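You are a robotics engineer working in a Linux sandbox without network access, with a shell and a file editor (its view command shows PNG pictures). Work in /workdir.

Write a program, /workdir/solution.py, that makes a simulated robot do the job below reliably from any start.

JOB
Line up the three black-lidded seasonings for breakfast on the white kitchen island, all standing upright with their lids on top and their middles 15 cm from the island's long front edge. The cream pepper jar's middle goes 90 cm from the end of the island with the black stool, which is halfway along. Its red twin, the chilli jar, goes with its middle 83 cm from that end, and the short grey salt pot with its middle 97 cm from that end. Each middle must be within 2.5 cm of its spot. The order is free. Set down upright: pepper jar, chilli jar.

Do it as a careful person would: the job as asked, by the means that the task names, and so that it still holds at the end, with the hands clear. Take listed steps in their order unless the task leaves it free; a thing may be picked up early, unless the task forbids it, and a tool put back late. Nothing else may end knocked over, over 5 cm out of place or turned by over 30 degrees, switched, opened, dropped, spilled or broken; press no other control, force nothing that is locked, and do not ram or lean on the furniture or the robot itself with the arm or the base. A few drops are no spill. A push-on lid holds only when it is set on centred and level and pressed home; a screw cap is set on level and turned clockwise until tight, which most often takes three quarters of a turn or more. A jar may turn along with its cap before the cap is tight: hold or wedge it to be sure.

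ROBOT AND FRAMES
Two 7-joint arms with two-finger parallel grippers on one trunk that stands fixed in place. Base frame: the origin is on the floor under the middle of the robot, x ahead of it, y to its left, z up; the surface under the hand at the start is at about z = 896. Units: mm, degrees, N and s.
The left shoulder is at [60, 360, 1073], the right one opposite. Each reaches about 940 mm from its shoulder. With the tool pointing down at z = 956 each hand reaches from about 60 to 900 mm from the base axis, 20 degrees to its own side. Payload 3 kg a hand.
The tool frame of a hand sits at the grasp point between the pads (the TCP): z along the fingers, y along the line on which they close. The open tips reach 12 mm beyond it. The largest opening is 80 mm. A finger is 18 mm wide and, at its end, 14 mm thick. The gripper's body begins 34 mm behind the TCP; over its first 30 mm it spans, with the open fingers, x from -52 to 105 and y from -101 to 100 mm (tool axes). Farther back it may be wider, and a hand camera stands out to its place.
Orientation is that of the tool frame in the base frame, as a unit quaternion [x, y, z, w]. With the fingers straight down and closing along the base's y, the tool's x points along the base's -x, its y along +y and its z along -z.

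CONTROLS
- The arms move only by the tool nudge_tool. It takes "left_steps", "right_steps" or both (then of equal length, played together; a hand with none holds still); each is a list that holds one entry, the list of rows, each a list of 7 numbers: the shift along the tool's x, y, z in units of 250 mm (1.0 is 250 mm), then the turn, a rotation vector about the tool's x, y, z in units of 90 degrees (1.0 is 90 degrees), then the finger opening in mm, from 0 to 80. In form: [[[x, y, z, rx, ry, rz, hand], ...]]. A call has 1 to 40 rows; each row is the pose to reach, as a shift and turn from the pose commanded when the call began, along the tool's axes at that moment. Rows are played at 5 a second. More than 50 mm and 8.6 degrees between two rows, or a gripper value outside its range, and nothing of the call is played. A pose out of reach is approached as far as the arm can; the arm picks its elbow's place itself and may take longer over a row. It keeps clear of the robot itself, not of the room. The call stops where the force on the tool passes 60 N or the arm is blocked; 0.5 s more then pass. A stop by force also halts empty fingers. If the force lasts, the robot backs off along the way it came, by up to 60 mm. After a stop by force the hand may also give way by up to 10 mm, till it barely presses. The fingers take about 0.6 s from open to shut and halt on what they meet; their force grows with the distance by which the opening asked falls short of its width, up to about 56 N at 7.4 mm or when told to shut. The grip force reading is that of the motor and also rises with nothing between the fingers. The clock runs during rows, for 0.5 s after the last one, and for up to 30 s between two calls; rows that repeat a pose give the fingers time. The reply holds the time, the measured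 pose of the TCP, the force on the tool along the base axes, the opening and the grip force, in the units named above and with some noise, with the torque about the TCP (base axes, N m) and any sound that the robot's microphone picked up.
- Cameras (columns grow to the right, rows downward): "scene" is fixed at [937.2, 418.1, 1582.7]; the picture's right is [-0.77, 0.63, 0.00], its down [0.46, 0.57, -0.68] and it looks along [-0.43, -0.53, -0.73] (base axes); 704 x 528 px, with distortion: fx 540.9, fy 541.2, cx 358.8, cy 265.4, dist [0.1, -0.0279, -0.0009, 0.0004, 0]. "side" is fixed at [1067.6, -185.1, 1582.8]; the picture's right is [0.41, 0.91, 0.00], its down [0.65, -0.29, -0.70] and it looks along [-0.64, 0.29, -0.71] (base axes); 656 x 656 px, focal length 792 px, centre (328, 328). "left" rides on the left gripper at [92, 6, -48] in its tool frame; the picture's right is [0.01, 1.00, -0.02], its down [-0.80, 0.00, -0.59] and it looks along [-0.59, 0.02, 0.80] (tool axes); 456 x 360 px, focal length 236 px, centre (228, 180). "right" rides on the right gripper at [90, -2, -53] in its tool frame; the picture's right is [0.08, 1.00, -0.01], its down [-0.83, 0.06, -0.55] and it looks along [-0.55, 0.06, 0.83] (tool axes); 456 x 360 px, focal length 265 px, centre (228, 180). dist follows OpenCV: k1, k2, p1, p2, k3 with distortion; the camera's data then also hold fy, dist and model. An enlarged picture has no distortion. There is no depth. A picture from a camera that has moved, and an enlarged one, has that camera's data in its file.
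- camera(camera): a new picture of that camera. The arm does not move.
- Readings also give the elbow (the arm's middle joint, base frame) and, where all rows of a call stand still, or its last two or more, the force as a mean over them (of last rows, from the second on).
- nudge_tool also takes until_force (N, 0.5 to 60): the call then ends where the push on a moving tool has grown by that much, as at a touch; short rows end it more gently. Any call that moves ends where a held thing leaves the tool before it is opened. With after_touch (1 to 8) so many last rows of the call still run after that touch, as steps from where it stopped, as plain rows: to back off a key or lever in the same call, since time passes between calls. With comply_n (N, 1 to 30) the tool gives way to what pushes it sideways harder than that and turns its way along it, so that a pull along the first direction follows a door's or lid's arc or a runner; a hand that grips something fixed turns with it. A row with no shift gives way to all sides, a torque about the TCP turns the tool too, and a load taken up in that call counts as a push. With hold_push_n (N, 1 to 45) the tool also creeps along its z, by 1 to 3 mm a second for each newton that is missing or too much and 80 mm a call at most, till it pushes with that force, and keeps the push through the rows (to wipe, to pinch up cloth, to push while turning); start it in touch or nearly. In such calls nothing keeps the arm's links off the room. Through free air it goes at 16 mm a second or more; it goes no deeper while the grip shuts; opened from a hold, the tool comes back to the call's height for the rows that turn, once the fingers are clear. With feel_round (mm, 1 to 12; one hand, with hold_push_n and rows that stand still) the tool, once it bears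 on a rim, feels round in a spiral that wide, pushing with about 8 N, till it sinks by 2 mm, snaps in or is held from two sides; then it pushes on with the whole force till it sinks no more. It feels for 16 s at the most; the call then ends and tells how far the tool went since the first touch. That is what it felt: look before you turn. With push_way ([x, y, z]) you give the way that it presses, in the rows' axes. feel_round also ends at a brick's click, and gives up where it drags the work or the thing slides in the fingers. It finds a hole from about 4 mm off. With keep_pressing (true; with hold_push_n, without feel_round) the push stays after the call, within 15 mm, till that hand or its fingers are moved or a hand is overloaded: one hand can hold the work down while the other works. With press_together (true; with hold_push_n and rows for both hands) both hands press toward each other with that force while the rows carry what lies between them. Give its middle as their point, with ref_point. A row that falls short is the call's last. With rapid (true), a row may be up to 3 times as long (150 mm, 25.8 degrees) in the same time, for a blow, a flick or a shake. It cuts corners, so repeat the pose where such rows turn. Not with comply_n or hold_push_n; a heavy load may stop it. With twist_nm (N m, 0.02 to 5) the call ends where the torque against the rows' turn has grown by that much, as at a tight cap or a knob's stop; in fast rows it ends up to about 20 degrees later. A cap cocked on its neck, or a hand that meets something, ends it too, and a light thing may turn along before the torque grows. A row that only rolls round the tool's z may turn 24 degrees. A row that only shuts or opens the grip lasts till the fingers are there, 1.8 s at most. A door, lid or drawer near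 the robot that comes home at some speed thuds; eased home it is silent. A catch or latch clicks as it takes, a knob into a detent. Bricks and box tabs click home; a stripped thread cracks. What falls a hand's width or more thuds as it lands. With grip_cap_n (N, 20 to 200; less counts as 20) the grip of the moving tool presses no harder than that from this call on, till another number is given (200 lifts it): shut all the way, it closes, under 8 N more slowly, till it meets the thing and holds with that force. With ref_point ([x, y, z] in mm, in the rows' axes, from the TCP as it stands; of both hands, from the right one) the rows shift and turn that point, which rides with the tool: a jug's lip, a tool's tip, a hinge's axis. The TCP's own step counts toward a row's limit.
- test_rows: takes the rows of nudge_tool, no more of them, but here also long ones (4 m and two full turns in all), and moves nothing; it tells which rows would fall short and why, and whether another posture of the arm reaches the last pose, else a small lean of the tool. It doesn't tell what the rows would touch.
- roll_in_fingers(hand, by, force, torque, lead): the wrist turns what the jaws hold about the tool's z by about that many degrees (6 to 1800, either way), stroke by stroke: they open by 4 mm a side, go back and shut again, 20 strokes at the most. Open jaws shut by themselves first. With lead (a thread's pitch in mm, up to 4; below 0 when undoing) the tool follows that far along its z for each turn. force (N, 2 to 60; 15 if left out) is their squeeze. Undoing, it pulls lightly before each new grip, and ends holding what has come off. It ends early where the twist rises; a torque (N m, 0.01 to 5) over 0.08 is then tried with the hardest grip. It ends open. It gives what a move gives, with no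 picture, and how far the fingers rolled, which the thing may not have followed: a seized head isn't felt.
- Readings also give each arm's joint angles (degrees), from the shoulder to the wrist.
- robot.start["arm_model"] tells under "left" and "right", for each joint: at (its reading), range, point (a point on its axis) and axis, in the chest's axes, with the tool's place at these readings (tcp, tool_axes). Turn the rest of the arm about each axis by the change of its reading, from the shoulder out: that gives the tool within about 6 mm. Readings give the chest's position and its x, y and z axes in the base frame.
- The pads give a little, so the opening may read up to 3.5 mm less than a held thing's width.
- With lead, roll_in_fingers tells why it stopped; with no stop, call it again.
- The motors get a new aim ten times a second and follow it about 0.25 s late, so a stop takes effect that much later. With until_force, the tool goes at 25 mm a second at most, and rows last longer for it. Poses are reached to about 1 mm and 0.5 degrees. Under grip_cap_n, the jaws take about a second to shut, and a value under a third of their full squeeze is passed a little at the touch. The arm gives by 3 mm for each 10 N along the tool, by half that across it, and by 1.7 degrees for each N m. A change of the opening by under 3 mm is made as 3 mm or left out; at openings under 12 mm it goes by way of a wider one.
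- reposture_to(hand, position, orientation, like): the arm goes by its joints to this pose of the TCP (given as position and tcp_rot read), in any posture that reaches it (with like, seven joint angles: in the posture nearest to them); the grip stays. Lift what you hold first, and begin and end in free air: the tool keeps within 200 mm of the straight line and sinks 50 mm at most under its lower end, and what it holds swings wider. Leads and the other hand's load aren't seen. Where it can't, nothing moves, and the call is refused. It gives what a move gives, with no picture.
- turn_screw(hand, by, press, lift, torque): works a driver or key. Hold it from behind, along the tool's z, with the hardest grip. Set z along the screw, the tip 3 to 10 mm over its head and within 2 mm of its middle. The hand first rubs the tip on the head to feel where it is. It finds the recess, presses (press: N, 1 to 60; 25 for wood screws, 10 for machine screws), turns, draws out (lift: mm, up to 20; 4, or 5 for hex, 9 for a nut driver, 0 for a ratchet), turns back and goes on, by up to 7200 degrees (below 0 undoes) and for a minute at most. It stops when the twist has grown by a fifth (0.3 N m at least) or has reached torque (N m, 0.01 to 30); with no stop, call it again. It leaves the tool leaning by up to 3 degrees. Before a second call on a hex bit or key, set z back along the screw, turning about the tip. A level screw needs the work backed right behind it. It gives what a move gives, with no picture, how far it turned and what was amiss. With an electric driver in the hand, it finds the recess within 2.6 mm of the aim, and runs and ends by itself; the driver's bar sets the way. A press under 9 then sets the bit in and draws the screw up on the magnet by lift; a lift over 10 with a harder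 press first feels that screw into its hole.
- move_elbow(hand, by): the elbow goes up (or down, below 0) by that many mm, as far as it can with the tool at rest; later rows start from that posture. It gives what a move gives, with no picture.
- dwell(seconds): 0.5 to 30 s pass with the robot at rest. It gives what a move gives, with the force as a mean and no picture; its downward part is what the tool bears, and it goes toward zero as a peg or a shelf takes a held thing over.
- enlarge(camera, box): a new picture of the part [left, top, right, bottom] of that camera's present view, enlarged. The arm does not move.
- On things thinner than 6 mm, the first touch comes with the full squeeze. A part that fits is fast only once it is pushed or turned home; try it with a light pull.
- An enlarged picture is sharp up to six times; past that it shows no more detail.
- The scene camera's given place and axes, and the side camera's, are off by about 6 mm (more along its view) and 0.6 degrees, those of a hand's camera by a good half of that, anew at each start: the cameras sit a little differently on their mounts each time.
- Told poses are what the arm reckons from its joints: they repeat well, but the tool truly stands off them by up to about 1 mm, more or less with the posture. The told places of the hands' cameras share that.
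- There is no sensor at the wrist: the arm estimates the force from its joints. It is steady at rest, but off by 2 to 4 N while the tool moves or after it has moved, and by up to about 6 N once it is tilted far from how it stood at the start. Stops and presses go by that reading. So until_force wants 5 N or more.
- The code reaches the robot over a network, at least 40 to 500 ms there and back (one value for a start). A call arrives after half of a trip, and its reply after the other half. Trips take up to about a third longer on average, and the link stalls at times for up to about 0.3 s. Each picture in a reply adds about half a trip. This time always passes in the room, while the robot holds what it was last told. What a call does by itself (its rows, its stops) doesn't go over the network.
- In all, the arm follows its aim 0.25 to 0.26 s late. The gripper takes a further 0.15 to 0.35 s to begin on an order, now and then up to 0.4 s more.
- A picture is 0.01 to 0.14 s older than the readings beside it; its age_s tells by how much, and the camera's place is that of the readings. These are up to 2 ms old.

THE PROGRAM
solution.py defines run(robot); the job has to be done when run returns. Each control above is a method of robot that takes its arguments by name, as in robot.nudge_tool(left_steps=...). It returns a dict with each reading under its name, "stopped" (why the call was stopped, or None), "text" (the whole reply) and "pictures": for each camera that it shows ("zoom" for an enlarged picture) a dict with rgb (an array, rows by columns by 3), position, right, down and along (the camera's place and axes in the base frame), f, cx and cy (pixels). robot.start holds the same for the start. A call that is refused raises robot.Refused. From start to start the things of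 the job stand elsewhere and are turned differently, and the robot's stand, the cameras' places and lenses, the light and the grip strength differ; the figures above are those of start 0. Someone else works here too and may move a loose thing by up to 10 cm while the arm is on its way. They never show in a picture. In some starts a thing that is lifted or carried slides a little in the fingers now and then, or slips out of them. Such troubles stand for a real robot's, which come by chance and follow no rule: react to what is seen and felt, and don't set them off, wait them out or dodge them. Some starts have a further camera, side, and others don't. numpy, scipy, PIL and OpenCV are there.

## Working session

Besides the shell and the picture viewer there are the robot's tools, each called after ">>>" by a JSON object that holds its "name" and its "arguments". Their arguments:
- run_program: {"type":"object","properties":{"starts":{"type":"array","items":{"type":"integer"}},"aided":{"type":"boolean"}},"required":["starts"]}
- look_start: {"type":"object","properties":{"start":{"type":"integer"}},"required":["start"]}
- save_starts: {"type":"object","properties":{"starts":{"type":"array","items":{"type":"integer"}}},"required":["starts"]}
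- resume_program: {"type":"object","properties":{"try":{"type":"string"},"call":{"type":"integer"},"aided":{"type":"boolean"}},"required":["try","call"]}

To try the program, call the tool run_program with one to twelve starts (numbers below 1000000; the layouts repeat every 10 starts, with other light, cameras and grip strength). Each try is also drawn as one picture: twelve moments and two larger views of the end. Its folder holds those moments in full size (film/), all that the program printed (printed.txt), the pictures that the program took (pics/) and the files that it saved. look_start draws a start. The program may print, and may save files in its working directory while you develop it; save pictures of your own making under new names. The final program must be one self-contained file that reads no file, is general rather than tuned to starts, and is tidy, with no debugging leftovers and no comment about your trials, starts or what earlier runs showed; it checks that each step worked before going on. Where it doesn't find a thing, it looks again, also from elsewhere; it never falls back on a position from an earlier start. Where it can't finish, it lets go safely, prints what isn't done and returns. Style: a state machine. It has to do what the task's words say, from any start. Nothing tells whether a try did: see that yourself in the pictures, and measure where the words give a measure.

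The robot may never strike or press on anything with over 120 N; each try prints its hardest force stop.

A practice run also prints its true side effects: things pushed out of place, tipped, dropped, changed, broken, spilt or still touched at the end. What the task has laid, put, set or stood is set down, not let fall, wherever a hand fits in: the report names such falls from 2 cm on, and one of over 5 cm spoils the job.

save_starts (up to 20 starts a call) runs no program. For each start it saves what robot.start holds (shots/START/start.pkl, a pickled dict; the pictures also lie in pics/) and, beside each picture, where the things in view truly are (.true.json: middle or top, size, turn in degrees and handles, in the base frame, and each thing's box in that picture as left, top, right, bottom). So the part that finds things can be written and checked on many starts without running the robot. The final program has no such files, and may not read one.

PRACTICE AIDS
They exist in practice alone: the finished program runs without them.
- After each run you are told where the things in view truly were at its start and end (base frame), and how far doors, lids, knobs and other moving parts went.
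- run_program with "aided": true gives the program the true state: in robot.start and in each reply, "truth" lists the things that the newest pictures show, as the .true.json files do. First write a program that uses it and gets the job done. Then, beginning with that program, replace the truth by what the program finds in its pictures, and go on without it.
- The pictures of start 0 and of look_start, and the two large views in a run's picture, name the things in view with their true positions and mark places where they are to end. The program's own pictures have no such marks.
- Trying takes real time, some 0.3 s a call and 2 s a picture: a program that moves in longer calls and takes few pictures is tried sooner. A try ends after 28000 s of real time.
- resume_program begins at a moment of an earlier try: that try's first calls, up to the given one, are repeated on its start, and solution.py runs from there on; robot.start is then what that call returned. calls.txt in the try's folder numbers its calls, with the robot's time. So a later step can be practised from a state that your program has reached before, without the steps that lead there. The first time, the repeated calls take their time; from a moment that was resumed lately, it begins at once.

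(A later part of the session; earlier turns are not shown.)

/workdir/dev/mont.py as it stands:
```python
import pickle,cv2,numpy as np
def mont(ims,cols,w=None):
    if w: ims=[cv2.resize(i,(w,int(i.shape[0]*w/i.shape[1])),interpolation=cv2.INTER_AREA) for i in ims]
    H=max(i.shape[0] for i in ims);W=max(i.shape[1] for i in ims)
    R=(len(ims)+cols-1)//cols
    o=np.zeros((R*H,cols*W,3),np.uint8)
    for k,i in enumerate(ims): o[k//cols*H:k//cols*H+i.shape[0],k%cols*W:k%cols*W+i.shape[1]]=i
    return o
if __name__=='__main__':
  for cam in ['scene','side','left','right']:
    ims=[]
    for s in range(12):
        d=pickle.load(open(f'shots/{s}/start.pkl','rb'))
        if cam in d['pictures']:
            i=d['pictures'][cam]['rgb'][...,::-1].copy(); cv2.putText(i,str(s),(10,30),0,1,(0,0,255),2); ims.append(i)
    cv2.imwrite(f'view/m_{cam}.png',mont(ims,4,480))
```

>>> {"name": "run_program", "arguments": {"starts": [300,301,302,303,304,305,306,307,308,309]}}

```text
start 300: the program ran to its end; ended at 180 s after 126 calls; force stops 0; side effects: none; picture: runs/020_start300/film.png
truly, at the start (base frame, mm): white pepper jar middle [606.0, -83.0, 941.0], turned 87.0 degrees; island front top [690.0, 18.0, 896.0], turned -178.0 degrees; chilli jar middle [631.0, -208.0, 941.0], turned -67.0 degrees; salt pot middle [704.0, 195.0, 916.0], turned 41.0 degrees; teaspoon middle [887.0, 299.0, 904.0], turned 129.0 degrees; used capsule bowl middle [905.0, 112.0, 922.0], turned 155.0 degrees; water jug middle [969.0, -361.0, 1001.0], turned -70.0 degrees; drinking glass middle [918.0, -86.0, 951.0], turned -178.0 degrees; long life milk carton middle [1048.0, 315.0, 998.0], turned -53.0 degrees
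truly, at the end (base frame, mm): white pepper jar middle [715.0, 18.0, 941.0], turned 107.0 degrees; island front top [690.0, 18.0, 896.0], turned -178.0 degrees; chilli jar middle [712.0, 88.0, 941.0], turned -87.0 degrees; salt pot middle [717.0, -52.0, 916.0], turned 0.0 degrees
truly, parts that move: boil key slides from 0 (shut) to 2 (open) mm: -0 at the start, -0 to -0 on the way, -0 at the end; pour key slides from 0 (shut) to 2 (open) mm: -0 at the start, -0 to -0 on the way, -0 at the end; sealing collar slides from 0 (shut) to 34 (open) mm: 0 at the start, 0 to 0 on the way, 0 at the end; capsule lid turns from 0 (shut) to 105 (open) degrees: -0 at the start, -0 to -0 on the way, -0 at the end
Done: the salt pot stands 1 mm from its spot.
Done: the chilli jar stands 0 mm from its spot.
Done: the pepper jar stands 1 mm from its spot.

start 301: the program ran to its end; ended at 258 s after 162 calls; force stops 0; side effects: none; picture: runs/020_start301/film.png
truly, at the start (base frame, mm): white pepper jar middle [602.0, -414.0, 939.0], turned 99.0 degrees; island front top [683.0, -23.0, 894.0], turned -180.0 degrees; chilli jar middle [677.0, -197.0, 939.0], turned 11.0 degrees; salt pot middle [603.0, 342.0, 913.0], turned -94.0 degrees; teaspoon middle [874.0, 245.0, 901.0], turned -132.0 degrees; used capsule bowl middle [873.0, -6.0, 919.0], turned -130.0 degrees; tea cup middle [845.0, 414.0, 929.0], turned -149.0 degrees; book middle [661.0, -586.0, 988.0], turned -126.0 degrees; water jug middle [915.0, -340.0, 998.0], turned -97.0 degrees; long life milk carton middle [1051.0, 281.0, 995.0], turned -145.0 degrees; drinking glass middle [909.0, -131.0, 949.0], turned -180.0 degrees
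truly, at the end (base frame, mm): white pepper jar middle [706.0, -21.0, 939.0], turned 109.0 degrees; island front top [683.0, -23.0, 894.0], turned -180.0 degrees; chilli jar middle [709.0, 52.0, 939.0], turned 18.0 degrees; salt pot middle [707.0, -89.0, 913.0], turned -114.0 degrees
truly, parts that move: boil key slides from 0 (shut) to 2 (open) mm: -0 at the start, -0 to -0 on the way, -0 at the end; pour key slides from 0 (shut) to 2 (open) mm: -0 at the start, -0 to -0 on the way, -0 at the end; sealing collar slides from 0 (shut) to 34 (open) mm: 0 at the start, 0 to 0 on the way, 0 at the end; capsule lid turns from 0 (shut) to 105 (open) degrees: -0 at the start, -0 to -0 on the way, -0 at the end
GRASP was interrupted: the chilli jar or something near it is not as last seen
Done: the salt pot stands 1 mm from its spot.
Done: the chilli jar stands 3 mm from its spot.
Done: the pepper jar stands 2 mm from its spot.

start 302: the program ran to its end; ended at 224 s after 158 calls; force stops 0; side effects: none; picture: runs/020_start302/film.png
truly, at the start (base frame, mm): white pepper jar middle [652.0, -132.0, 944.0], turned -150.0 degrees; island front top [654.0, 55.0, 899.0], turned -178.0 degrees; chilli jar middle [763.0, -490.0, 944.0], turned -87.0 degrees; salt pot middle [575.0, 131.0, 919.0], turned -20.0 degrees; mug middle [625.0, -292.0, 945.0], turned -144.0 degrees; rock sugar pouch middle [610.0, 356.0, 994.0], turned -116.0 degrees; used capsule bowl middle [878.0, 93.0, 925.0], turned -178.0 degrees; teaspoon middle [860.0, 312.0, 906.0], turned -173.0 degrees; drinking glass middle [882.0, -47.0, 954.0], turned -178.0 degrees; tea cup middle [857.0, 415.0, 934.0], turned -178.0 degrees; water jug middle [919.0, -266.0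, 1004.0], turned -88.0 degrees; lid middle [988.0, 386.0, 1100.0], turned -88.0 degrees
truly, at the end (base frame, mm): white pepper jar middle [678.0, 58.0, 944.0], turned 120.0 degrees; island front top [654.0, 55.0, 899.0], turned -178.0 degrees; chilli jar middle [675.0, 126.0, 944.0], turned -67.0 degrees; salt pot middle [679.0, -10.0, 919.0], turned -41.0 degrees; rock sugar pouch middle [610.0, 356.0, 994.0], turned -116.0 degrees; mug middle [625.0, -292.0, 945.0], turned -144.0 degrees
truly, parts that move: boil key slides from 0 (shut) to 2 (open) mm: -0 at the start, -0 to -0 on the way, -0 at the end; pour key slides from 0 (shut) to 2 (open) mm: -0 at the start, -0 to -0 on the way, -0 at the end; sealing collar slides from 0 (shut) to 34 (open) mm: 0 at the start, 0 to 0 on the way, 0 at the end; egg steamer start key slides from 0 (shut) to 2 (open) mm: -0 at the start, -0 to -0 on the way, -0 at the end; egg steamer lid turns from 0 (shut) to 100 (open) degrees: -0 at the start, -0 to -0 on the way, -0 at the end
GRASP was interrupted: the salt pot or something near it is not as last seen
Done: the salt pot stands 2 mm from its spot.
Done: the chilli jar stands 2 mm from its spot.
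Done: the pepper jar stands 0 mm from its spot.

start 303: the program ran to its end; ended at 298 s after 148 calls; force stops 0; side effects: none; picture: runs/020_start303/film.png
truly, at the start (base frame, mm): white pepper jar middle [759.0, -107.0, 940.0], turned -98.0 degrees; island front top [705.0, 30.0, 893.0], turned -176.0 degrees; chilli jar middle [854.0, -307.0, 940.0], turned 172.0 degrees; salt pot middle [827.0, -10.0, 913.0], turned -152.0 degrees; seaweed box middle [678.0, 285.0, 978.0], turned 61.0 degrees; tea cup middle [872.0, 392.0, 928.0], turned 176.0 degrees; used capsule bowl middle [918.0, 141.0, 919.0], turned 164.0 degrees; teaspoon middle [953.0, 273.0, 901.0], turned -153.0 degrees; barley tea box middle [822.0, -439.0, 973.0], turned -108.0 degrees
truly, at the end (base frame, mm): white pepper jar middle [729.0, 31.0, 940.0], turned -78.0 degrees; island front top [705.0, 30.0, 893.0], turned -176.0 degrees; chilli jar middle [724.0, 102.0, 940.0], turned -168.0 degrees; salt pot middle [733.0, -38.0, 913.0], turned -162.0 degrees; seaweed box middle [678.0, 285.0, 978.0], turned 61.0 degrees
truly, parts that move: pour key slides from 0 (shut) to 2 (open) mm: -0 at the start, -0 to -0 on the way, -0 at the end; boil key slides from 0 (shut) to 2 (open) mm: -0 at the start, -0 to -0 on the way, -0 at the end; capsule lid turns from 0 (shut) to 105 (open) degrees: -0 at the start, -0 to -0 on the way, -0 at the end; sealing collar slides from 0 (shut) to 34 (open) mm: 0 at the start, 0 to 0 on the way, 0 at the end; egg steamer start key slides from 0 (shut) to 2 (open) mm: -0 at the start, -0 to -0 on the way, -0 at the end; egg steamer lid turns from 0 (shut) to 100 (open) degrees: -0 at the start, -0 to -0 on the way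, -0 at the end
Done: the salt pot stands 1 mm from its spot.
Done: the chilli jar stands 1 mm from its spot.
Done: the pepper jar stands 1 mm from its spot.

start 304: the program ran to its end; ended at 239 s after 166 calls; force stops 0; side effects: none; picture: runs/020_start304/film.png
truly, at the start (base frame, mm): white pepper jar middle [728.0, -154.0, 941.0], turned 151.0 degrees; island front top [689.0, 5.0, 896.0], turned -179.0 degrees; chilli jar middle [771.0, -382.0, 941.0], turned 85.0 degrees; salt pot middle [620.0, 445.0, 915.0], turned -79.0 degrees; tea cup middle [818.0, 369.0, 931.0], turned -157.0 degrees; teaspoon middle [886.0, 291.0, 902.0], turned -118.0 degrees; coffee mug middle [812.0, 539.0, 936.0], turned -99.0 degrees; lid middle [1017.0, 305.0, 1096.0], turned -148.0 degrees; long life milk carton middle [1017.0, 305.0, 997.0], turned -148.0 degrees; used capsule bowl middle [922.0, 76.0, 921.0], turned 153.0 degrees
truly, at the end (base frame, mm): white pepper jar middle [711.0, 4.0, 941.0], turned 141.0 degrees; island front top [689.0, 5.0, 896.0], turned -179.0 degrees; chilli jar middle [709.0, 76.0, 941.0], turned 95.0 degrees; salt pot middle [712.0, -65.0, 915.0], turned -119.0 degrees
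truly, parts that move: boil key slides from 0 (shut) to 2 (open) mm: -0 at the start, -0 to -0 on the way, -0 at the end; pour key slides from 0 (shut) to 2 (open) mm: -0 at the start, -0 to -0 on the way, -0 at the end; capsule lid turns from 0 (shut) to 105 (open) degrees: -0 at the start, -0 to -0 on the way, -0 at the end; gas valve key slides from 0 (shut) to 2 (open) mm: -0 at the start, -0 to -0 on the way, -0 at the end; sealing collar slides from 0 (shut) to 34 (open) mm: 0 at the start, 0 to 0 on the way, 0 at the end; egg steamer start key slides from 0 (shut) to 2 (open) mm: -0 at the start, -0 to -0 on the way, -0 at the end
CARRY was interrupted: stopped in row 6 (right hand): the held thing left the tool; the commanded pose is now the measured one
Done: the salt pot stands 3 mm from its spot.
Done: the chilli jar stands 2 mm from its spot.
Done: the pepper jar stands 3 mm from its spot.

start 305: the program ran to its end; ended at 350 s after 236 calls; force stops 0; side effects: none; picture: runs/020_start305/film.png
truly, at the start (base frame, mm): white pepper jar middle [833.0, -262.0, 941.0], turned -149.0 degrees; island front top [709.0, 117.0, 896.0], turned -174.0 degrees; chilli jar middle [677.0, -241.0, 941.0], turned -91.0 degrees; salt pot middle [574.0, 437.0, 916.0], turned -88.0 degrees; dryer sheets box middle [755.0, -464.0, 966.0], turned -170.0 degrees
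truly, at the end (base frame, mm): white pepper jar middle [733.0, 125.0, 941.0], turned 27.0 degrees; island front top [709.0, 117.0, 896.0], turned -174.0 degrees; chilli jar middle [725.0, 194.0, 941.0], turned -80.0 degrees; salt pot middle [741.0, 54.0, 916.0], turned -98.0 degrees
truly, parts that move: boil key slides from 0 (shut) to 2 (open) mm: -0 at the start, -0 to -0 on the way, -0 at the end; pour key slides from 0 (shut) to 2 (open) mm: -0 at the start, -0 to -0 on the way, -0 at the end; sealing collar slides from 0 (shut) to 34 (open) mm: 0 at the start, 0 to 0 on the way, 0 at the end; egg steamer start key slides from 0 (shut) to 2 (open) mm: -0 at the start, -0 to -0 on the way, -0 at the end
CARRY was interrupted: stopped in row 11 (right hand): the held thing left the tool; the commanded pose is now the measured one
CARRY was interrupted: stopped in row 10 (right hand): the held thing left the tool; the commanded pose is now the measured one
Done: the salt pot stands 1 mm from its spot.
Done: the chilli jar stands 2 mm from its spot.
Done: the pepper jar stands 2 mm from its spot.

start 306: the program ran to its end; ended at 246 s after 155 calls; force stops 0; side effects: none; picture: runs/020_start306/film.png
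truly, at the start (base frame, mm): white pepper jar middle [761.0, -169.0, 940.0], turned 168.0 degrees; island front top [684.0, 8.0, 894.0], turned -180.0 degrees; chilli jar middle [624.0, -150.0, 940.0], turned 115.0 degrees; salt pot middle [773.0, 207.0, 914.0], turned -1.0 degrees; teaspoon middle [895.0, 203.0, 901.0], turned -141.0 degrees; used capsule bowl middle [886.0, 69.0, 920.0], turned 145.0 degrees; lid middle [1002.0, 321.0, 1095.0], turned -63.0 degrees
truly, at the end (base frame, mm): white pepper jar middle [709.0, 8.0, 940.0], turned -115.0 degrees; island front top [684.0, 8.0, 894.0], turned -180.0 degrees; chilli jar middle [710.0, 76.0, 940.0], turned 125.0 degrees; salt pot middle [710.0, -63.0, 914.0], turned 9.0 degrees
truly, parts that move: boil key slides from 0 (shut) to 2 (open) mm: -0 at the start, -0 to -0 on the way, -0 at the end; pour key slides from 0 (shut) to 2 (open) mm: -0 at the start, -0 to -0 on the way, -0 at the end; sealing collar slides from 0 (shut) to 34 (open) mm: 0 at the start, 0 to 0 on the way, 0 at the end; capsule lid turns from 0 (shut) to 105 (open) degrees: -0 at the start, -0 to -0 on the way, -0 at the end
GRASP was interrupted: the pepper jar or something near it is not as last seen
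Done: the salt pot stands 1 mm from its spot.
Done: the chilli jar stands 2 mm from its spot.
Done: the pepper jar stands 1 mm from its spot.

start 307: the program ran to its end; ended at 203 s after 130 calls; force stops 0; side effects: none; picture: runs/020_start307/film.png
truly, at the start (base frame, mm): white pepper jar middle [586.0, -259.0, 954.0], turned -61.0 degrees; island front top [687.0, -112.0, 908.0], turned 173.0 degrees; chilli jar middle [657.0, -437.0, 954.0], turned -81.0 degrees; salt pot middle [820.0, 237.0, 928.0], turned -125.0 degrees; seafood noodle cup middle [697.0, 436.0, 960.0], turned -3.0 degrees; water jug middle [885.0, -417.0, 1013.0], turned -89.0 degrees; teaspoon middle [888.0, 115.0, 914.0], turned -170.0 degrees; drinking glass middle [897.0, -248.0, 963.0], turned 173.0 degrees; tea cup middle [944.0, 221.0, 943.0], turned 131.0 degrees; lid middle [1083.0, 146.0, 1109.0], turned -91.0 degrees
truly, at the end (base frame, mm): white pepper jar middle [714.0, -115.0, 954.0], turned -41.0 degrees; island front top [687.0, -112.0, 908.0], turned 173.0 degrees; chilli jar middle [721.0, -47.0, 954.0], turned -72.0 degrees; salt pot middle [704.0, -187.0, 928.0], turned -135.0 degrees; seafood noodle cup middle [697.0, 436.0, 960.0], turned -3.0 degrees
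truly, parts that move: sealing collar slides from 0 (shut) to 34 (open) mm: 0 at the start, 0 to 0 on the way, 0 at the end; gas valve key slides from 0 (shut) to 2 (open) mm: -0 at the start, -0 to -0 on the way, -0 at the end; pour key slides from 0 (shut) to 2 (open) mm: -0 at the start, -0 to -0 on the way, -0 at the end; boil key slides from 0 (shut) to 2 (open) mm: -0 at the start, -0 to -0 on the way, -0 at the end; foam key slides from 0 (shut) to 2 (open) mm: -0 at the start, -0 to -0 on the way, -0 at the end
Done: the salt pot stands 1 mm from its spot.
Done: the chilli jar stands 2 mm from its spot.
Done: the pepper jar stands 3 mm from its spot.

start 308: the program ran to its end; ended at 252 s after 136 calls; force stops 0; side effects: none; picture: runs/020_start308/film.png
truly, at the start (base frame, mm): white pepper jar middle [748.0, -387.0, 950.0], turned -164.0 degrees; island front top [725.0, 34.0, 906.0], turned -177.0 degrees; chilli jar middle [838.0, -328.0, 950.0], turned 170.0 degrees; salt pot middle [785.0, 332.0, 926.0], turned -94.0 degrees; pale ale can middle [787.0, 520.0, 981.0], turned 36.0 degrees; teaspoon middle [919.0, 345.0, 912.0], turned 137.0 degrees
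truly, at the end (base frame, mm): white pepper jar middle [749.0, 38.0, 950.0], turned -114.0 degrees; island front top [725.0, 34.0, 906.0], turned -177.0 degrees; chilli jar middle [745.0, 107.0, 950.0], turned -160.0 degrees; salt pot middle [752.0, -34.0, 926.0], turned -134.0 degrees
truly, parts that move: boil key slides from 0 (shut) to 2 (open) mm: -0 at the start, -0 to -0 on the way, -0 at the end; pour key slides from 0 (shut) to 2 (open) mm: -0 at the start, -0 to -0 on the way, -0 at the end; sealing collar slides from 0 (shut) to 34 (open) mm: 0 at the start, 0 to 0 on the way, 0 at the end; foam key slides from 0 (shut) to 2 (open) mm: -0 at the start, -0 to -0 on the way, -0 at the end; egg steamer start key slides from 0 (shut) to 2 (open) mm: -0 at the start, -0 to -0 on the way, -0 at the end
Done: the salt pot stands 2 mm from its spot.
Done: the chilli jar stands 1 mm from its spot.
Done: the pepper jar stands 1 mm from its spot.

start 309: the program ran to its end; ended at 277 s after 152 calls; force stops 0; side effects: none; picture: runs/020_start309/film.png
truly, at the start (base frame, mm): white pepper jar middle [637.0, -113.0, 949.0], turned 57.0 degrees; island front top [646.0, -5.0, 903.0], turned 180.0 degrees; chilli jar middle [758.0, -281.0, 949.0], turned -52.0 degrees; salt pot middle [561.0, 409.0, 923.0], turned 111.0 degrees; tea cup middle [796.0, 371.0, 938.0], turned 144.0 degrees; teaspoon middle [903.0, 227.0, 910.0], turned 136.0 degrees; drinking glass middle [871.0, -116.0, 958.0], turned 180.0 degrees
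truly, at the end (base frame, mm): white pepper jar middle [670.0, -8.0, 949.0], turned 77.0 degrees; island front top [646.0, -5.0, 903.0], turned 180.0 degrees; chilli jar middle [668.0, 66.0, 949.0], turned -22.0 degrees; salt pot middle [670.0, -75.0, 923.0], turned 100.0 degrees
truly, parts that move: boil key slides from 0 (shut) to 2 (open) mm: -0 at the start, -0 to -0 on the way, -0 at the end; capsule lid turns from 0 (shut) to 105 (open) degrees: -0 at the start, -0 to -0 on the way, -0 at the end; pour key slides from 0 (shut) to 2 (open) mm: -0 at the start, -0 to -0 on the way, -0 at the end; sealing collar slides from 0 (shut) to 34 (open) mm: 0 at the start, 0 to 0 on the way, 0 at the end; egg steamer start key slides from 0 (shut) to 2 (open) mm: -0 at the start, -0 to -0 on the way, -0 at the end
Done: the salt pot stands 1 mm from its spot.
Done: the chilli jar stands 2 mm from its spot.
Done: the pepper jar stands 4 mm from its spot.
```

```bash
cd /workdir; cat > dev/err.py <<'E'
import sys,numpy as np
F={0:(690,18,1.6),1:(683,-23,.4),2:(654,55,1.9),3:(705,30,3.9),4:(689,5,1.1),5:(709,117,5.9),6:(684,8,.4),7:(687,-112,-7),8:(725,34,3.3),9:(646,-5,-.3)}
for l in sys.stdin:
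    s,*p=map(int,l.split()); x,y,a=F[s%10]; a=np.radians(a); i=np.array([np.cos(a),np.sin(a)]); le=np.array([-i[1],i[0]])
    print(s,[round(float(np.linalg.norm(np.array([x,y])+25*i+k*le-q)),1) for k,q in zip((0,70,-70),np.reshape(p,(3,2)))])
E
python3 dev/err.py <<'E'
300 715 18 712 88 717 -52
301 706 -21 709 52 707 -89
302 678 58 675 126 679 -10
303 729 31 724 102 733 -38
304 711 4 709 76 712 -65
305 733 125 725 194 741 54
306 709 8 710 76 710 -63
307 714 -115 721 -47 704 -187
308 749 38 745 107 752 -34
309 670 -8 668 66 670 -75
E
```

```text
300 [0.7, 1.2, 0.7]
301 [2.7, 5.1, 4.1]
302 [2.4, 1.7, 4.7]
303 [1.2, 1.3, 1.7]
304 [3.3, 3.7, 3.4]
305 [5.5, 5.1, 4.1]
306 [0.2, 2.6, 1.3]
307 [2.2, 1.6, 2.6]
308 [2.7, 1.9, 2.0]
309 [3.0, 3.6, 0.6]
```

View /workdir/runs/020_start305/film.png

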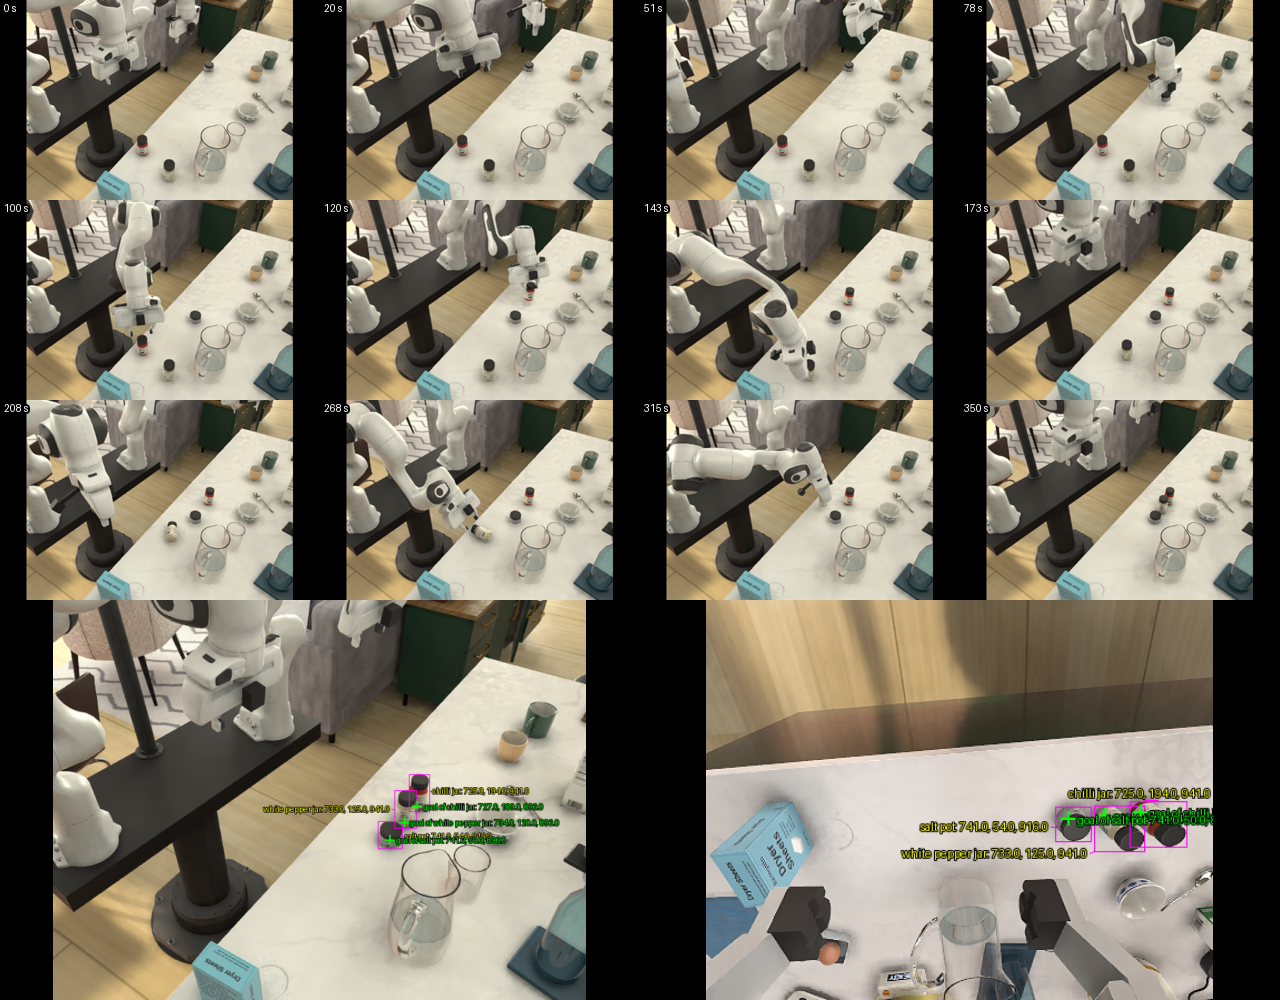

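```bash
cd /workdir/dev; cat > ends.py <<'E'
import sys,glob,cv2
from mont import mont
ims=[]
for f in sorted(glob.glob(f'/workdir/runs/{sys.argv[1]}_*/film.png')):
    i=cv2.imread(f)[600:,50:590].copy(); cv2.putText(i,f.split('/')[-2][9:],(5,30),0,1,(0,0,255),2); ims.append(i)
cv2.imwrite('/workdir/view/a.png',mont(ims,4,460))
E
python3 ends.py 020
```

```text
(no output)
```

View /workdir/view/a.png

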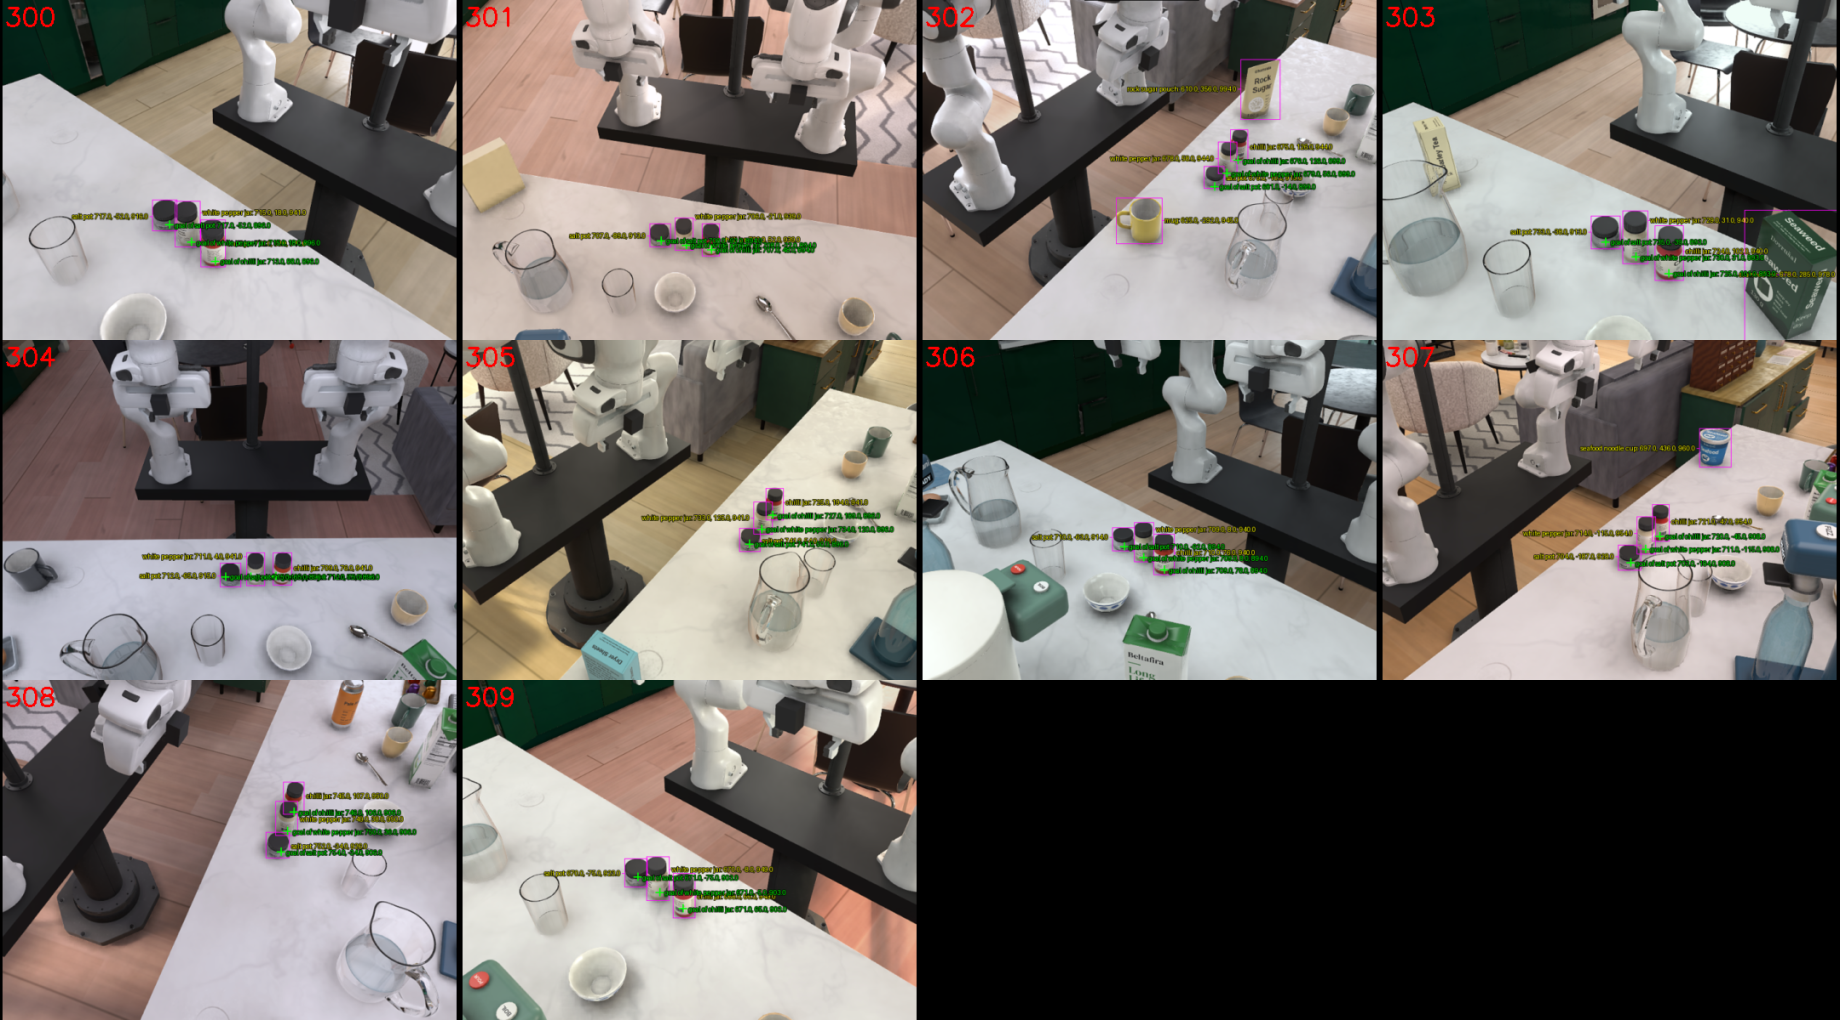

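>>> {"name": "run_program", "arguments": {"starts": [71420,8831,520912,64573,990214,13775,402386,77717,250038,6149]}}

```text
start 71420: the program ran to its end; ended at 207 s after 128 calls; force stops 0; side effects: none; picture: runs/021_start71420/film.png
truly, at the start (base frame, mm): white pepper jar middle [606.0, -83.0, 941.0], turned 87.0 degrees; island front top [690.0, 18.0, 896.0], turned -178.0 degrees; chilli jar middle [631.0, -208.0, 941.0], turned -67.0 degrees; salt pot middle [704.0, 195.0, 916.0], turned 41.0 degrees; teaspoon middle [887.0, 299.0, 904.0], turned 129.0 degrees; used capsule bowl middle [905.0, 112.0, 922.0], turned 155.0 degrees
truly, at the end (base frame, mm): white pepper jar middle [715.0, 17.0, 941.0], turned 107.0 degrees; island front top [690.0, 18.0, 896.0], turned -178.0 degrees; chilli jar middle [713.0, 87.0, 941.0], turned -88.0 degrees; salt pot middle [717.0, -52.0, 916.0], turned 1.0 degrees
truly, parts that move: boil key slides from 0 (shut) to 2 (open) mm: -0 at the start, -0 to -0 on the way, -0 at the end; pour key slides from 0 (shut) to 2 (open) mm: -0 at the start, -0 to -0 on the way, -0 at the end; sealing collar slides from 0 (shut) to 34 (open) mm: 0 at the start, 0 to 0 on the way, 0 at the end
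Done: the salt pot stands 1 mm from its spot.
Done: the chilli jar stands 0 mm from its spot.
Done: the pepper jar stands 1 mm from its spot.

start 8831: the program ran to its end; ended at 231 s after 162 calls; force stops 0; side effects: none; picture: runs/021_start8831/film.png
truly, at the start (base frame, mm): white pepper jar middle [603.0, -413.0, 939.0], turned 99.0 degrees; island front top [683.0, -22.0, 894.0], turned -180.0 degrees; chilli jar middle [677.0, -197.0, 939.0], turned 11.0 degrees; salt pot middle [603.0, 342.0, 913.0], turned -94.0 degrees; book middle [661.0, -586.0, 988.0], turned -125.0 degrees; water jug middle [915.0, -339.0, 998.0], turned -97.0 degrees; teaspoon middle [874.0, 246.0, 901.0], turned -132.0 degrees
truly, at the end (base frame, mm): white pepper jar middle [708.0, -20.0, 939.0], turned 109.0 degrees; island front top [683.0, -22.0, 894.0], turned -180.0 degrees; chilli jar middle [705.0, 46.0, 939.0], turned 21.0 degrees; salt pot middle [708.0, -94.0, 913.0], turned -113.0 degrees
truly, parts that move: boil key slides from 0 (shut) to 2 (open) mm: -0 at the start, -0 to -0 on the way, -0 at the end; pour key slides from 0 (shut) to 2 (open) mm: -0 at the start, -0 to -0 on the way, -0 at the end; sealing collar slides from 0 (shut) to 34 (open) mm: 0 at the start, 0 to 0 on the way, 0 at the end; capsule lid turns from 0 (shut) to 105 (open) degrees: -0 at the start, -0 to -0 on the way, -0 at the end
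GRASP was interrupted: the salt pot or something near it is not as last seen
Done: the salt pot stands 1 mm from its spot.
Done: the chilli jar stands 1 mm from its spot.
Done: the pepper jar stands 2 mm from its spot.

start 520912: the program ran to its end; ended at 254 s after 155 calls; force stops 0; side effects: none; picture: runs/021_start520912/film.png
truly, at the start (base frame, mm): white pepper jar middle [652.0, -132.0, 944.0], turned -150.0 degrees; island front top [654.0, 55.0, 899.0], turned -178.0 degrees; chilli jar middle [763.0, -490.0, 944.0], turned -87.0 degrees; salt pot middle [575.0, 130.0, 919.0], turned -20.0 degrees; mug middle [624.0, -292.0, 945.0], turned -144.0 degrees; rock sugar pouch middle [611.0, 356.0, 994.0], turned -116.0 degrees; teaspoon middle [861.0, 312.0, 906.0], turned -173.0 degrees; used capsule bowl middle [878.0, 92.0, 925.0], turned -178.0 degrees; tea cup middle [857.0, 415.0, 934.0], turned -178.0 degrees; lid middle [988.0, 386.0, 1100.0], turned -88.0 degrees; water jug middle [919.0, -267.0, 1004.0], turned -88.0 degrees; drinking glass middle [882.0, -48.0, 954.0], turned -178.0 degrees
truly, at the end (base frame, mm): white pepper jar middle [680.0, 58.0, 944.0], turned -139.0 degrees; island front top [654.0, 55.0, 899.0], turned -178.0 degrees; chilli jar middle [677.0, 126.0, 944.0], turned -65.0 degrees; salt pot middle [682.0, -13.0, 919.0], turned -30.0 degrees; rock sugar pouch middle [611.0, 356.0, 994.0], turned -116.0 degrees; mug middle [624.0, -292.0, 945.0], turned -144.0 degrees
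truly, parts that move: pour key slides from 0 (shut) to 2 (open) mm: -0 at the start, -0 to -0 on the way, -0 at the end; boil key slides from 0 (shut) to 2 (open) mm: -0 at the start, -0 to -0 on the way, -0 at the end; sealing collar slides from 0 (shut) to 34 (open) mm: 0 at the start, 0 to 0 on the way, 0 at the end; egg steamer start key slides from 0 (shut) to 2 (open) mm: -0 at the start, -0 to -0 on the way, -0 at the end; egg steamer lid turns from 0 (shut) to 100 (open) degrees: -0 at the start, -0 to -0 on the way, -0 at the end
GRASP was interrupted: the pepper jar or something near it is not as last seen
Done: the salt pot stands 1 mm from its spot.
Done: the chilli jar stands 1 mm from its spot.
Done: the pepper jar stands 2 mm from its spot.

start 64573: the program ran to its end; ended at 236 s after 143 calls; force stops 0; side effects: none; picture: runs/021_start64573/film.png
truly, at the start (base frame, mm): white pepper jar middle [759.0, -107.0, 940.0], turned -98.0 degrees; island front top [705.0, 29.0, 893.0], turned -176.0 degrees; chilli jar middle [853.0, -307.0, 940.0], turned 172.0 degrees; salt pot middle [827.0, -10.0, 913.0], turned -152.0 degrees; seaweed box middle [678.0, 285.0, 978.0], turned 61.0 degrees; barley tea box middle [822.0, -439.0, 973.0], turned -108.0 degrees; tea cup middle [873.0, 392.0, 928.0], turned 176.0 degrees; used capsule bowl middle [918.0, 141.0, 919.0], turned 164.0 degrees
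truly, at the end (base frame, mm): white pepper jar middle [730.0, 32.0, 940.0], turned -78.0 degrees; island front top [705.0, 29.0, 893.0], turned -176.0 degrees; chilli jar middle [725.0, 101.0, 940.0], turned -108.0 degrees; salt pot middle [734.0, -38.0, 913.0], turned -132.0 degrees; seaweed box middle [678.0, 285.0, 978.0], turned 61.0 degrees
truly, parts that move: boil key slides from 0 (shut) to 2 (open) mm: -0 at the start, -0 to -0 on the way, -0 at the end; pour key slides from 0 (shut) to 2 (open) mm: -0 at the start, -0 to -0 on the way, -0 at the end; capsule lid turns from 0 (shut) to 105 (open) degrees: -0 at the start, -0 to -0 on the way, -0 at the end; egg steamer start key slides from 0 (shut) to 2 (open) mm: -0 at the start, -0 to -0 on the way, -0 at the end; egg steamer lid turns from 0 (shut) to 100 (open) degrees: -0 at the start, -0 to -0 on the way, -0 at the end; sealing collar slides from 0 (shut) to 34 (open) mm: 0 at the start, 0 to 0 on the way, 0 at the end
Done: the salt pot stands 1 mm from its spot.
Done: the chilli jar stands 0 mm from its spot.
Done: the pepper jar stands 1 mm from its spot.

start 990214: the program ran to its end; ended at 270 s after 164 calls; force stops 0; side effects: none; picture: runs/021_start990214/film.png
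truly, at the start (base frame, mm): white pepper jar middle [728.0, -154.0, 941.0], turned 151.0 degrees; island front top [689.0, 5.0, 896.0], turned -179.0 degrees; chilli jar middle [771.0, -382.0, 941.0], turned 85.0 degrees; salt pot middle [620.0, 445.0, 915.0], turned -79.0 degrees; tea cup middle [818.0, 369.0, 931.0], turned -157.0 degrees
truly, at the end (base frame, mm): white pepper jar middle [711.0, 1.0, 941.0], turned 142.0 degrees; island front top [689.0, 5.0, 896.0], turned -179.0 degrees; chilli jar middle [711.0, 74.0, 941.0], turned 95.0 degrees; salt pot middle [714.0, -66.0, 915.0], turned -148.0 degrees
truly, parts that move: boil key slides from 0 (shut) to 2 (open) mm: -0 at the start, -0 to -0 on the way, -0 at the end; pour key slides from 0 (shut) to 2 (open) mm: -0 at the start, -0 to -0 on the way, -0 at the end; capsule lid turns from 0 (shut) to 105 (open) degrees: -0 at the start, -0 to -0 on the way, -0 at the end; foam key slides from 0 (shut) to 2 (open) mm: -0 at the start, -0 to -0 on the way, -0 at the end; egg steamer start key slides from 0 (shut) to 2 (open) mm: -0 at the start, -0 to -0 on the way, -0 at the end; sealing collar slides from 0 (shut) to 34 (open) mm: 0 at the start, 0 to 0 on the way, 0 at the end
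CARRY was interrupted: stopped in row 15 (left hand): the held thing left the tool; the commanded pose is now the measured one
Done: the salt pot stands 1 mm from its spot.
Done: the chilli jar stands 2 mm from its spot.
Done: the pepper jar stands 3 mm from its spot.

start 13775: the program ran to its end; ended at 273 s after 144 calls; force stops 0; side effects: none; picture: runs/021_start13775/film.png
truly, at the start (base frame, mm): white pepper jar middle [833.0, -261.0, 941.0], turned -149.0 degrees; island front top [709.0, 117.0, 896.0], turned -174.0 degrees; chilli jar middle [677.0, -240.0, 941.0], turned -91.0 degrees; salt pot middle [574.0, 437.0, 916.0], turned -88.0 degrees; water jug middle [939.0, -161.0, 1001.0], turned -79.0 degrees; dryer sheets box middle [755.0, -464.0, 966.0], turned -170.0 degrees
truly, at the end (base frame, mm): white pepper jar middle [733.0, 119.0, 941.0], turned 160.0 degrees; island front top [709.0, 117.0, 896.0], turned -174.0 degrees; chilli jar middle [727.0, 191.0, 941.0], turned -111.0 degrees; salt pot middle [741.0, 50.0, 916.0], turned -128.0 degrees
truly, parts that move: boil key slides from 0 (shut) to 2 (open) mm: -0 at the start, -0 to -0 on the way, -0 at the end; pour key slides from 0 (shut) to 2 (open) mm: -0 at the start, -0 to -0 on the way, -0 at the end; egg steamer start key slides from 0 (shut) to 2 (open) mm: -0 at the start, -0 to -0 on the way, -0 at the end; sealing collar slides from 0 (shut) to 34 (open) mm: 0 at the start, 0 to 0 on the way, 0 at the end
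Done: the salt pot stands 1 mm from its spot.
Done: the chilli jar stands 1 mm from its spot.
Done: the pepper jar stands 1 mm from its spot.

start 402386: the program ran to its end; ended at 223 s after 159 calls; force stops 0; side effects: none; picture: runs/021_start402386/film.png
truly, at the start (base frame, mm): white pepper jar middle [761.0, -169.0, 940.0], turned 168.0 degrees; island front top [684.0, 8.0, 894.0], turned -180.0 degrees; chilli jar middle [624.0, -150.0, 940.0], turned 115.0 degrees; salt pot middle [773.0, 207.0, 914.0], turned -1.0 degrees; water jug middle [915.0, -356.0, 999.0], turned -63.0 degrees; drinking glass middle [910.0, -101.0, 949.0], turned -180.0 degrees
truly, at the end (base frame, mm): white pepper jar middle [710.0, 8.0, 940.0], turned -166.0 degrees; island front top [684.0, 8.0, 894.0], turned -180.0 degrees; chilli jar middle [709.0, 78.0, 940.0], turned 125.0 degrees; salt pot middle [709.0, -62.0, 914.0], turned 9.0 degrees
truly, parts that move: boil key slides from 0 (shut) to 2 (open) mm: -0 at the start, -0 to -0 on the way, -0 at the end; pour key slides from 0 (shut) to 2 (open) mm: -0 at the start, -0 to -0 on the way, -0 at the end; sealing collar slides from 0 (shut) to 34 (open) mm: 0 at the start, 0 to 0 on the way, 0 at the end; capsule lid turns from 0 (shut) to 105 (open) degrees: -0 at the start, -0 to -0 on the way, -0 at the end
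CARRY was interrupted: stopped in row 6 (right hand): the held thing left the tool; the commanded pose is now the measured one
Done: the salt pot stands 1 mm from its spot.
Done: the chilli jar stands 0 mm from its spot.
Done: the pepper jar stands 1 mm from its spot.

start 77717: the program ran to its end; ended at 193 s after 132 calls; force stops 0; side effects: none; picture: runs/021_start77717/film.png
truly, at the start (base frame, mm): white pepper jar middle [586.0, -259.0, 954.0], turned -61.0 degrees; island front top [687.0, -112.0, 908.0], turned 173.0 degrees; chilli jar middle [657.0, -437.0, 954.0], turned -81.0 degrees; salt pot middle [820.0, 237.0, 928.0], turned -125.0 degrees; teaspoon middle [888.0, 115.0, 914.0], turned -170.0 degrees; water jug middle [885.0, -417.0, 1013.0], turned -89.0 degrees; seafood noodle cup middle [697.0, 436.0, 960.0], turned -3.0 degrees; drinking glass middle [897.0, -248.0, 963.0], turned 173.0 degrees; tea cup middle [944.0, 221.0, 943.0], turned 131.0 degrees
truly, at the end (base frame, mm): white pepper jar middle [709.0, -113.0, 954.0], turned -41.0 degrees; island front top [687.0, -112.0, 908.0], turned 173.0 degrees; chilli jar middle [719.0, -43.0, 954.0], turned -71.0 degrees; salt pot middle [703.0, -182.0, 928.0], turned -135.0 degrees; seafood noodle cup middle [697.0, 436.0, 960.0], turned -3.0 degrees
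truly, parts that move: sealing collar slides from 0 (shut) to 34 (open) mm: 0 at the start, 0 to 0 on the way, 0 at the end; pour key slides from 0 (shut) to 2 (open) mm: -0 at the start, -0 to -0 on the way, -0 at the end; boil key slides from 0 (shut) to 2 (open) mm: -0 at the start, -0 to -0 on the way, -0 at the end; foam key slides from 0 (shut) to 2 (open) mm: -0 at the start, -0 to -0 on the way, -0 at the end
Done: the salt pot stands 2 mm from its spot.
Done: the chilli jar stands 1 mm from its spot.
Done: the pepper jar stands 1 mm from its spot.

start 250038: the program ran to its end; ended at 308 s after 210 calls; force stops 0; side effects: none; picture: runs/021_start250038/film.png
truly, at the start (base frame, mm): white pepper jar middle [748.0, -387.0, 950.0], turned -164.0 degrees; island front top [725.0, 34.0, 906.0], turned -177.0 degrees; chilli jar middle [838.0, -328.0, 950.0], turned 170.0 degrees; salt pot middle [785.0, 332.0, 926.0], turned -94.0 degrees; used capsule bowl middle [972.0, 140.0, 931.0], turned 163.0 degrees; teaspoon middle [919.0, 345.0, 912.0], turned 137.0 degrees; pale ale can middle [787.0, 520.0, 981.0], turned 36.0 degrees; drinking glass middle [955.0, -63.0, 961.0], turned -177.0 degrees
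truly, at the end (base frame, mm): white pepper jar middle [750.0, 37.0, 950.0], turned -104.0 degrees; island front top [725.0, 34.0, 906.0], turned -177.0 degrees; chilli jar middle [747.0, 107.0, 950.0], turned -160.0 degrees; salt pot middle [754.0, -33.0, 926.0], turned -112.0 degrees
truly, parts that move: boil key slides from 0 (shut) to 2 (open) mm: -0 at the start, -0 to -0 on the way, -0 at the end; pour key slides from 0 (shut) to 2 (open) mm: -0 at the start, -0 to -0 on the way, -0 at the end; egg steamer start key slides from 0 (shut) to 2 (open) mm: -0 at the start, -0 to -0 on the way, -0 at the end; sealing collar slides from 0 (shut) to 34 (open) mm: 0 at the start, 0 to 0 on the way, 0 at the end
GRASP was interrupted: the salt pot or something near it is not as last seen
CARRY was interrupted: stopped in row 12 (left hand): the held thing left the tool; the commanded pose is now the measured one
CARRY was interrupted: stopped in row 6 (left hand): the held thing left the tool; the commanded pose is now the measured one
Done: the salt pot stands 1 mm from its spot.
Done: the chilli jar stands 2 mm from its spot.
Done: the pepper jar stands 1 mm from its spot.

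start 6149: the program ran to its end; ended at 245 s after 153 calls; force stops 0; side effects: none; picture: runs/021_start6149/film.png
truly, at the start (base frame, mm): white pepper jar middle [637.0, -113.0, 949.0], turned 57.0 degrees; island front top [646.0, -5.0, 903.0], turned 180.0 degrees; chilli jar middle [758.0, -281.0, 949.0], turned -52.0 degrees; salt pot middle [561.0, 409.0, 923.0], turned 111.0 degrees; water jug middle [895.0, -391.0, 1008.0], turned -34.0 degrees; drinking glass middle [871.0, -116.0, 958.0], turned 180.0 degrees; tea cup middle [796.0, 371.0, 938.0], turned 144.0 degrees
truly, at the end (base frame, mm): white pepper jar middle [670.0, -7.0, 949.0], turned 77.0 degrees; island front top [646.0, -5.0, 903.0], turned 180.0 degrees; chilli jar middle [671.0, 64.0, 949.0], turned -22.0 degrees; salt pot middle [670.0, -77.0, 923.0], turned 120.0 degrees
truly, parts that move: capsule lid turns from 0 (shut) to 105 (open) degrees: -0 at the start, -0 to -0 on the way, -0 at the end; pour key slides from 0 (shut) to 2 (open) mm: -0 at the start, -0 to -0 on the way, -0 at the end; boil key slides from 0 (shut) to 2 (open) mm: -0 at the start, -0 to -0 on the way, -0 at the end; sealing collar slides from 0 (shut) to 34 (open) mm: 0 at the start, 0 to 0 on the way, 0 at the end
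Done: the salt pot stands 2 mm from its spot.
Done: the chilli jar stands 1 mm from its spot.
Done: the pepper jar stands 2 mm from its spot.
```

```bash
cd /workdir; python3 dev/err.py <<'E'
71420 715 17 713 87 717 -52
8831 708 -20 705 46 708 -94
520912 680 58 677 126 682 -13
64573 730 32 725 101 734 -38
990214 711 1 711 74 714 -66
13775 733 119 727 191 741 50
402386 710 8 709 78 709 -62
77717 709 -113 719 -43 703 -182
250038 750 37 747 107 754 -33
6149 670 -7 671 64 670 -77
E
cmp solution.py dev/final_1.py && cmp solution.py runs/021_start6149/solution.py && echo same file; grep -c -E "DEV|pickle|truth|open\(" solution.py; cd dev; python3 ends.py 021; python3 - <<'E'
import cv2
from mont import mont
cv2.imwrite('/workdir/view/b.png',mont([cv2.imread(f'/workdir/runs/{d}/film.png')[:600] for d in('020_start304','021_start990214','021_start402386','021_start250038')],2,1000))
E
```

```text
71420 [1.7, 1.7, 0.7]
8831 [2.8, 2.8, 1.3]
520912 [2.4, 0.4, 1.3]
64573 [0.3, 0.6, 0.7]
990214 [5.4, 2.2, 2.0]
13775 [1.0, 1.8, 0.1]
402386 [1.0, 0.5, 0.5]
77717 [3.5, 2.9, 2.5]
250038 [1.6, 2.0, 1.4]
6149 [2.1, 0.9, 2.0]
same file
0
```

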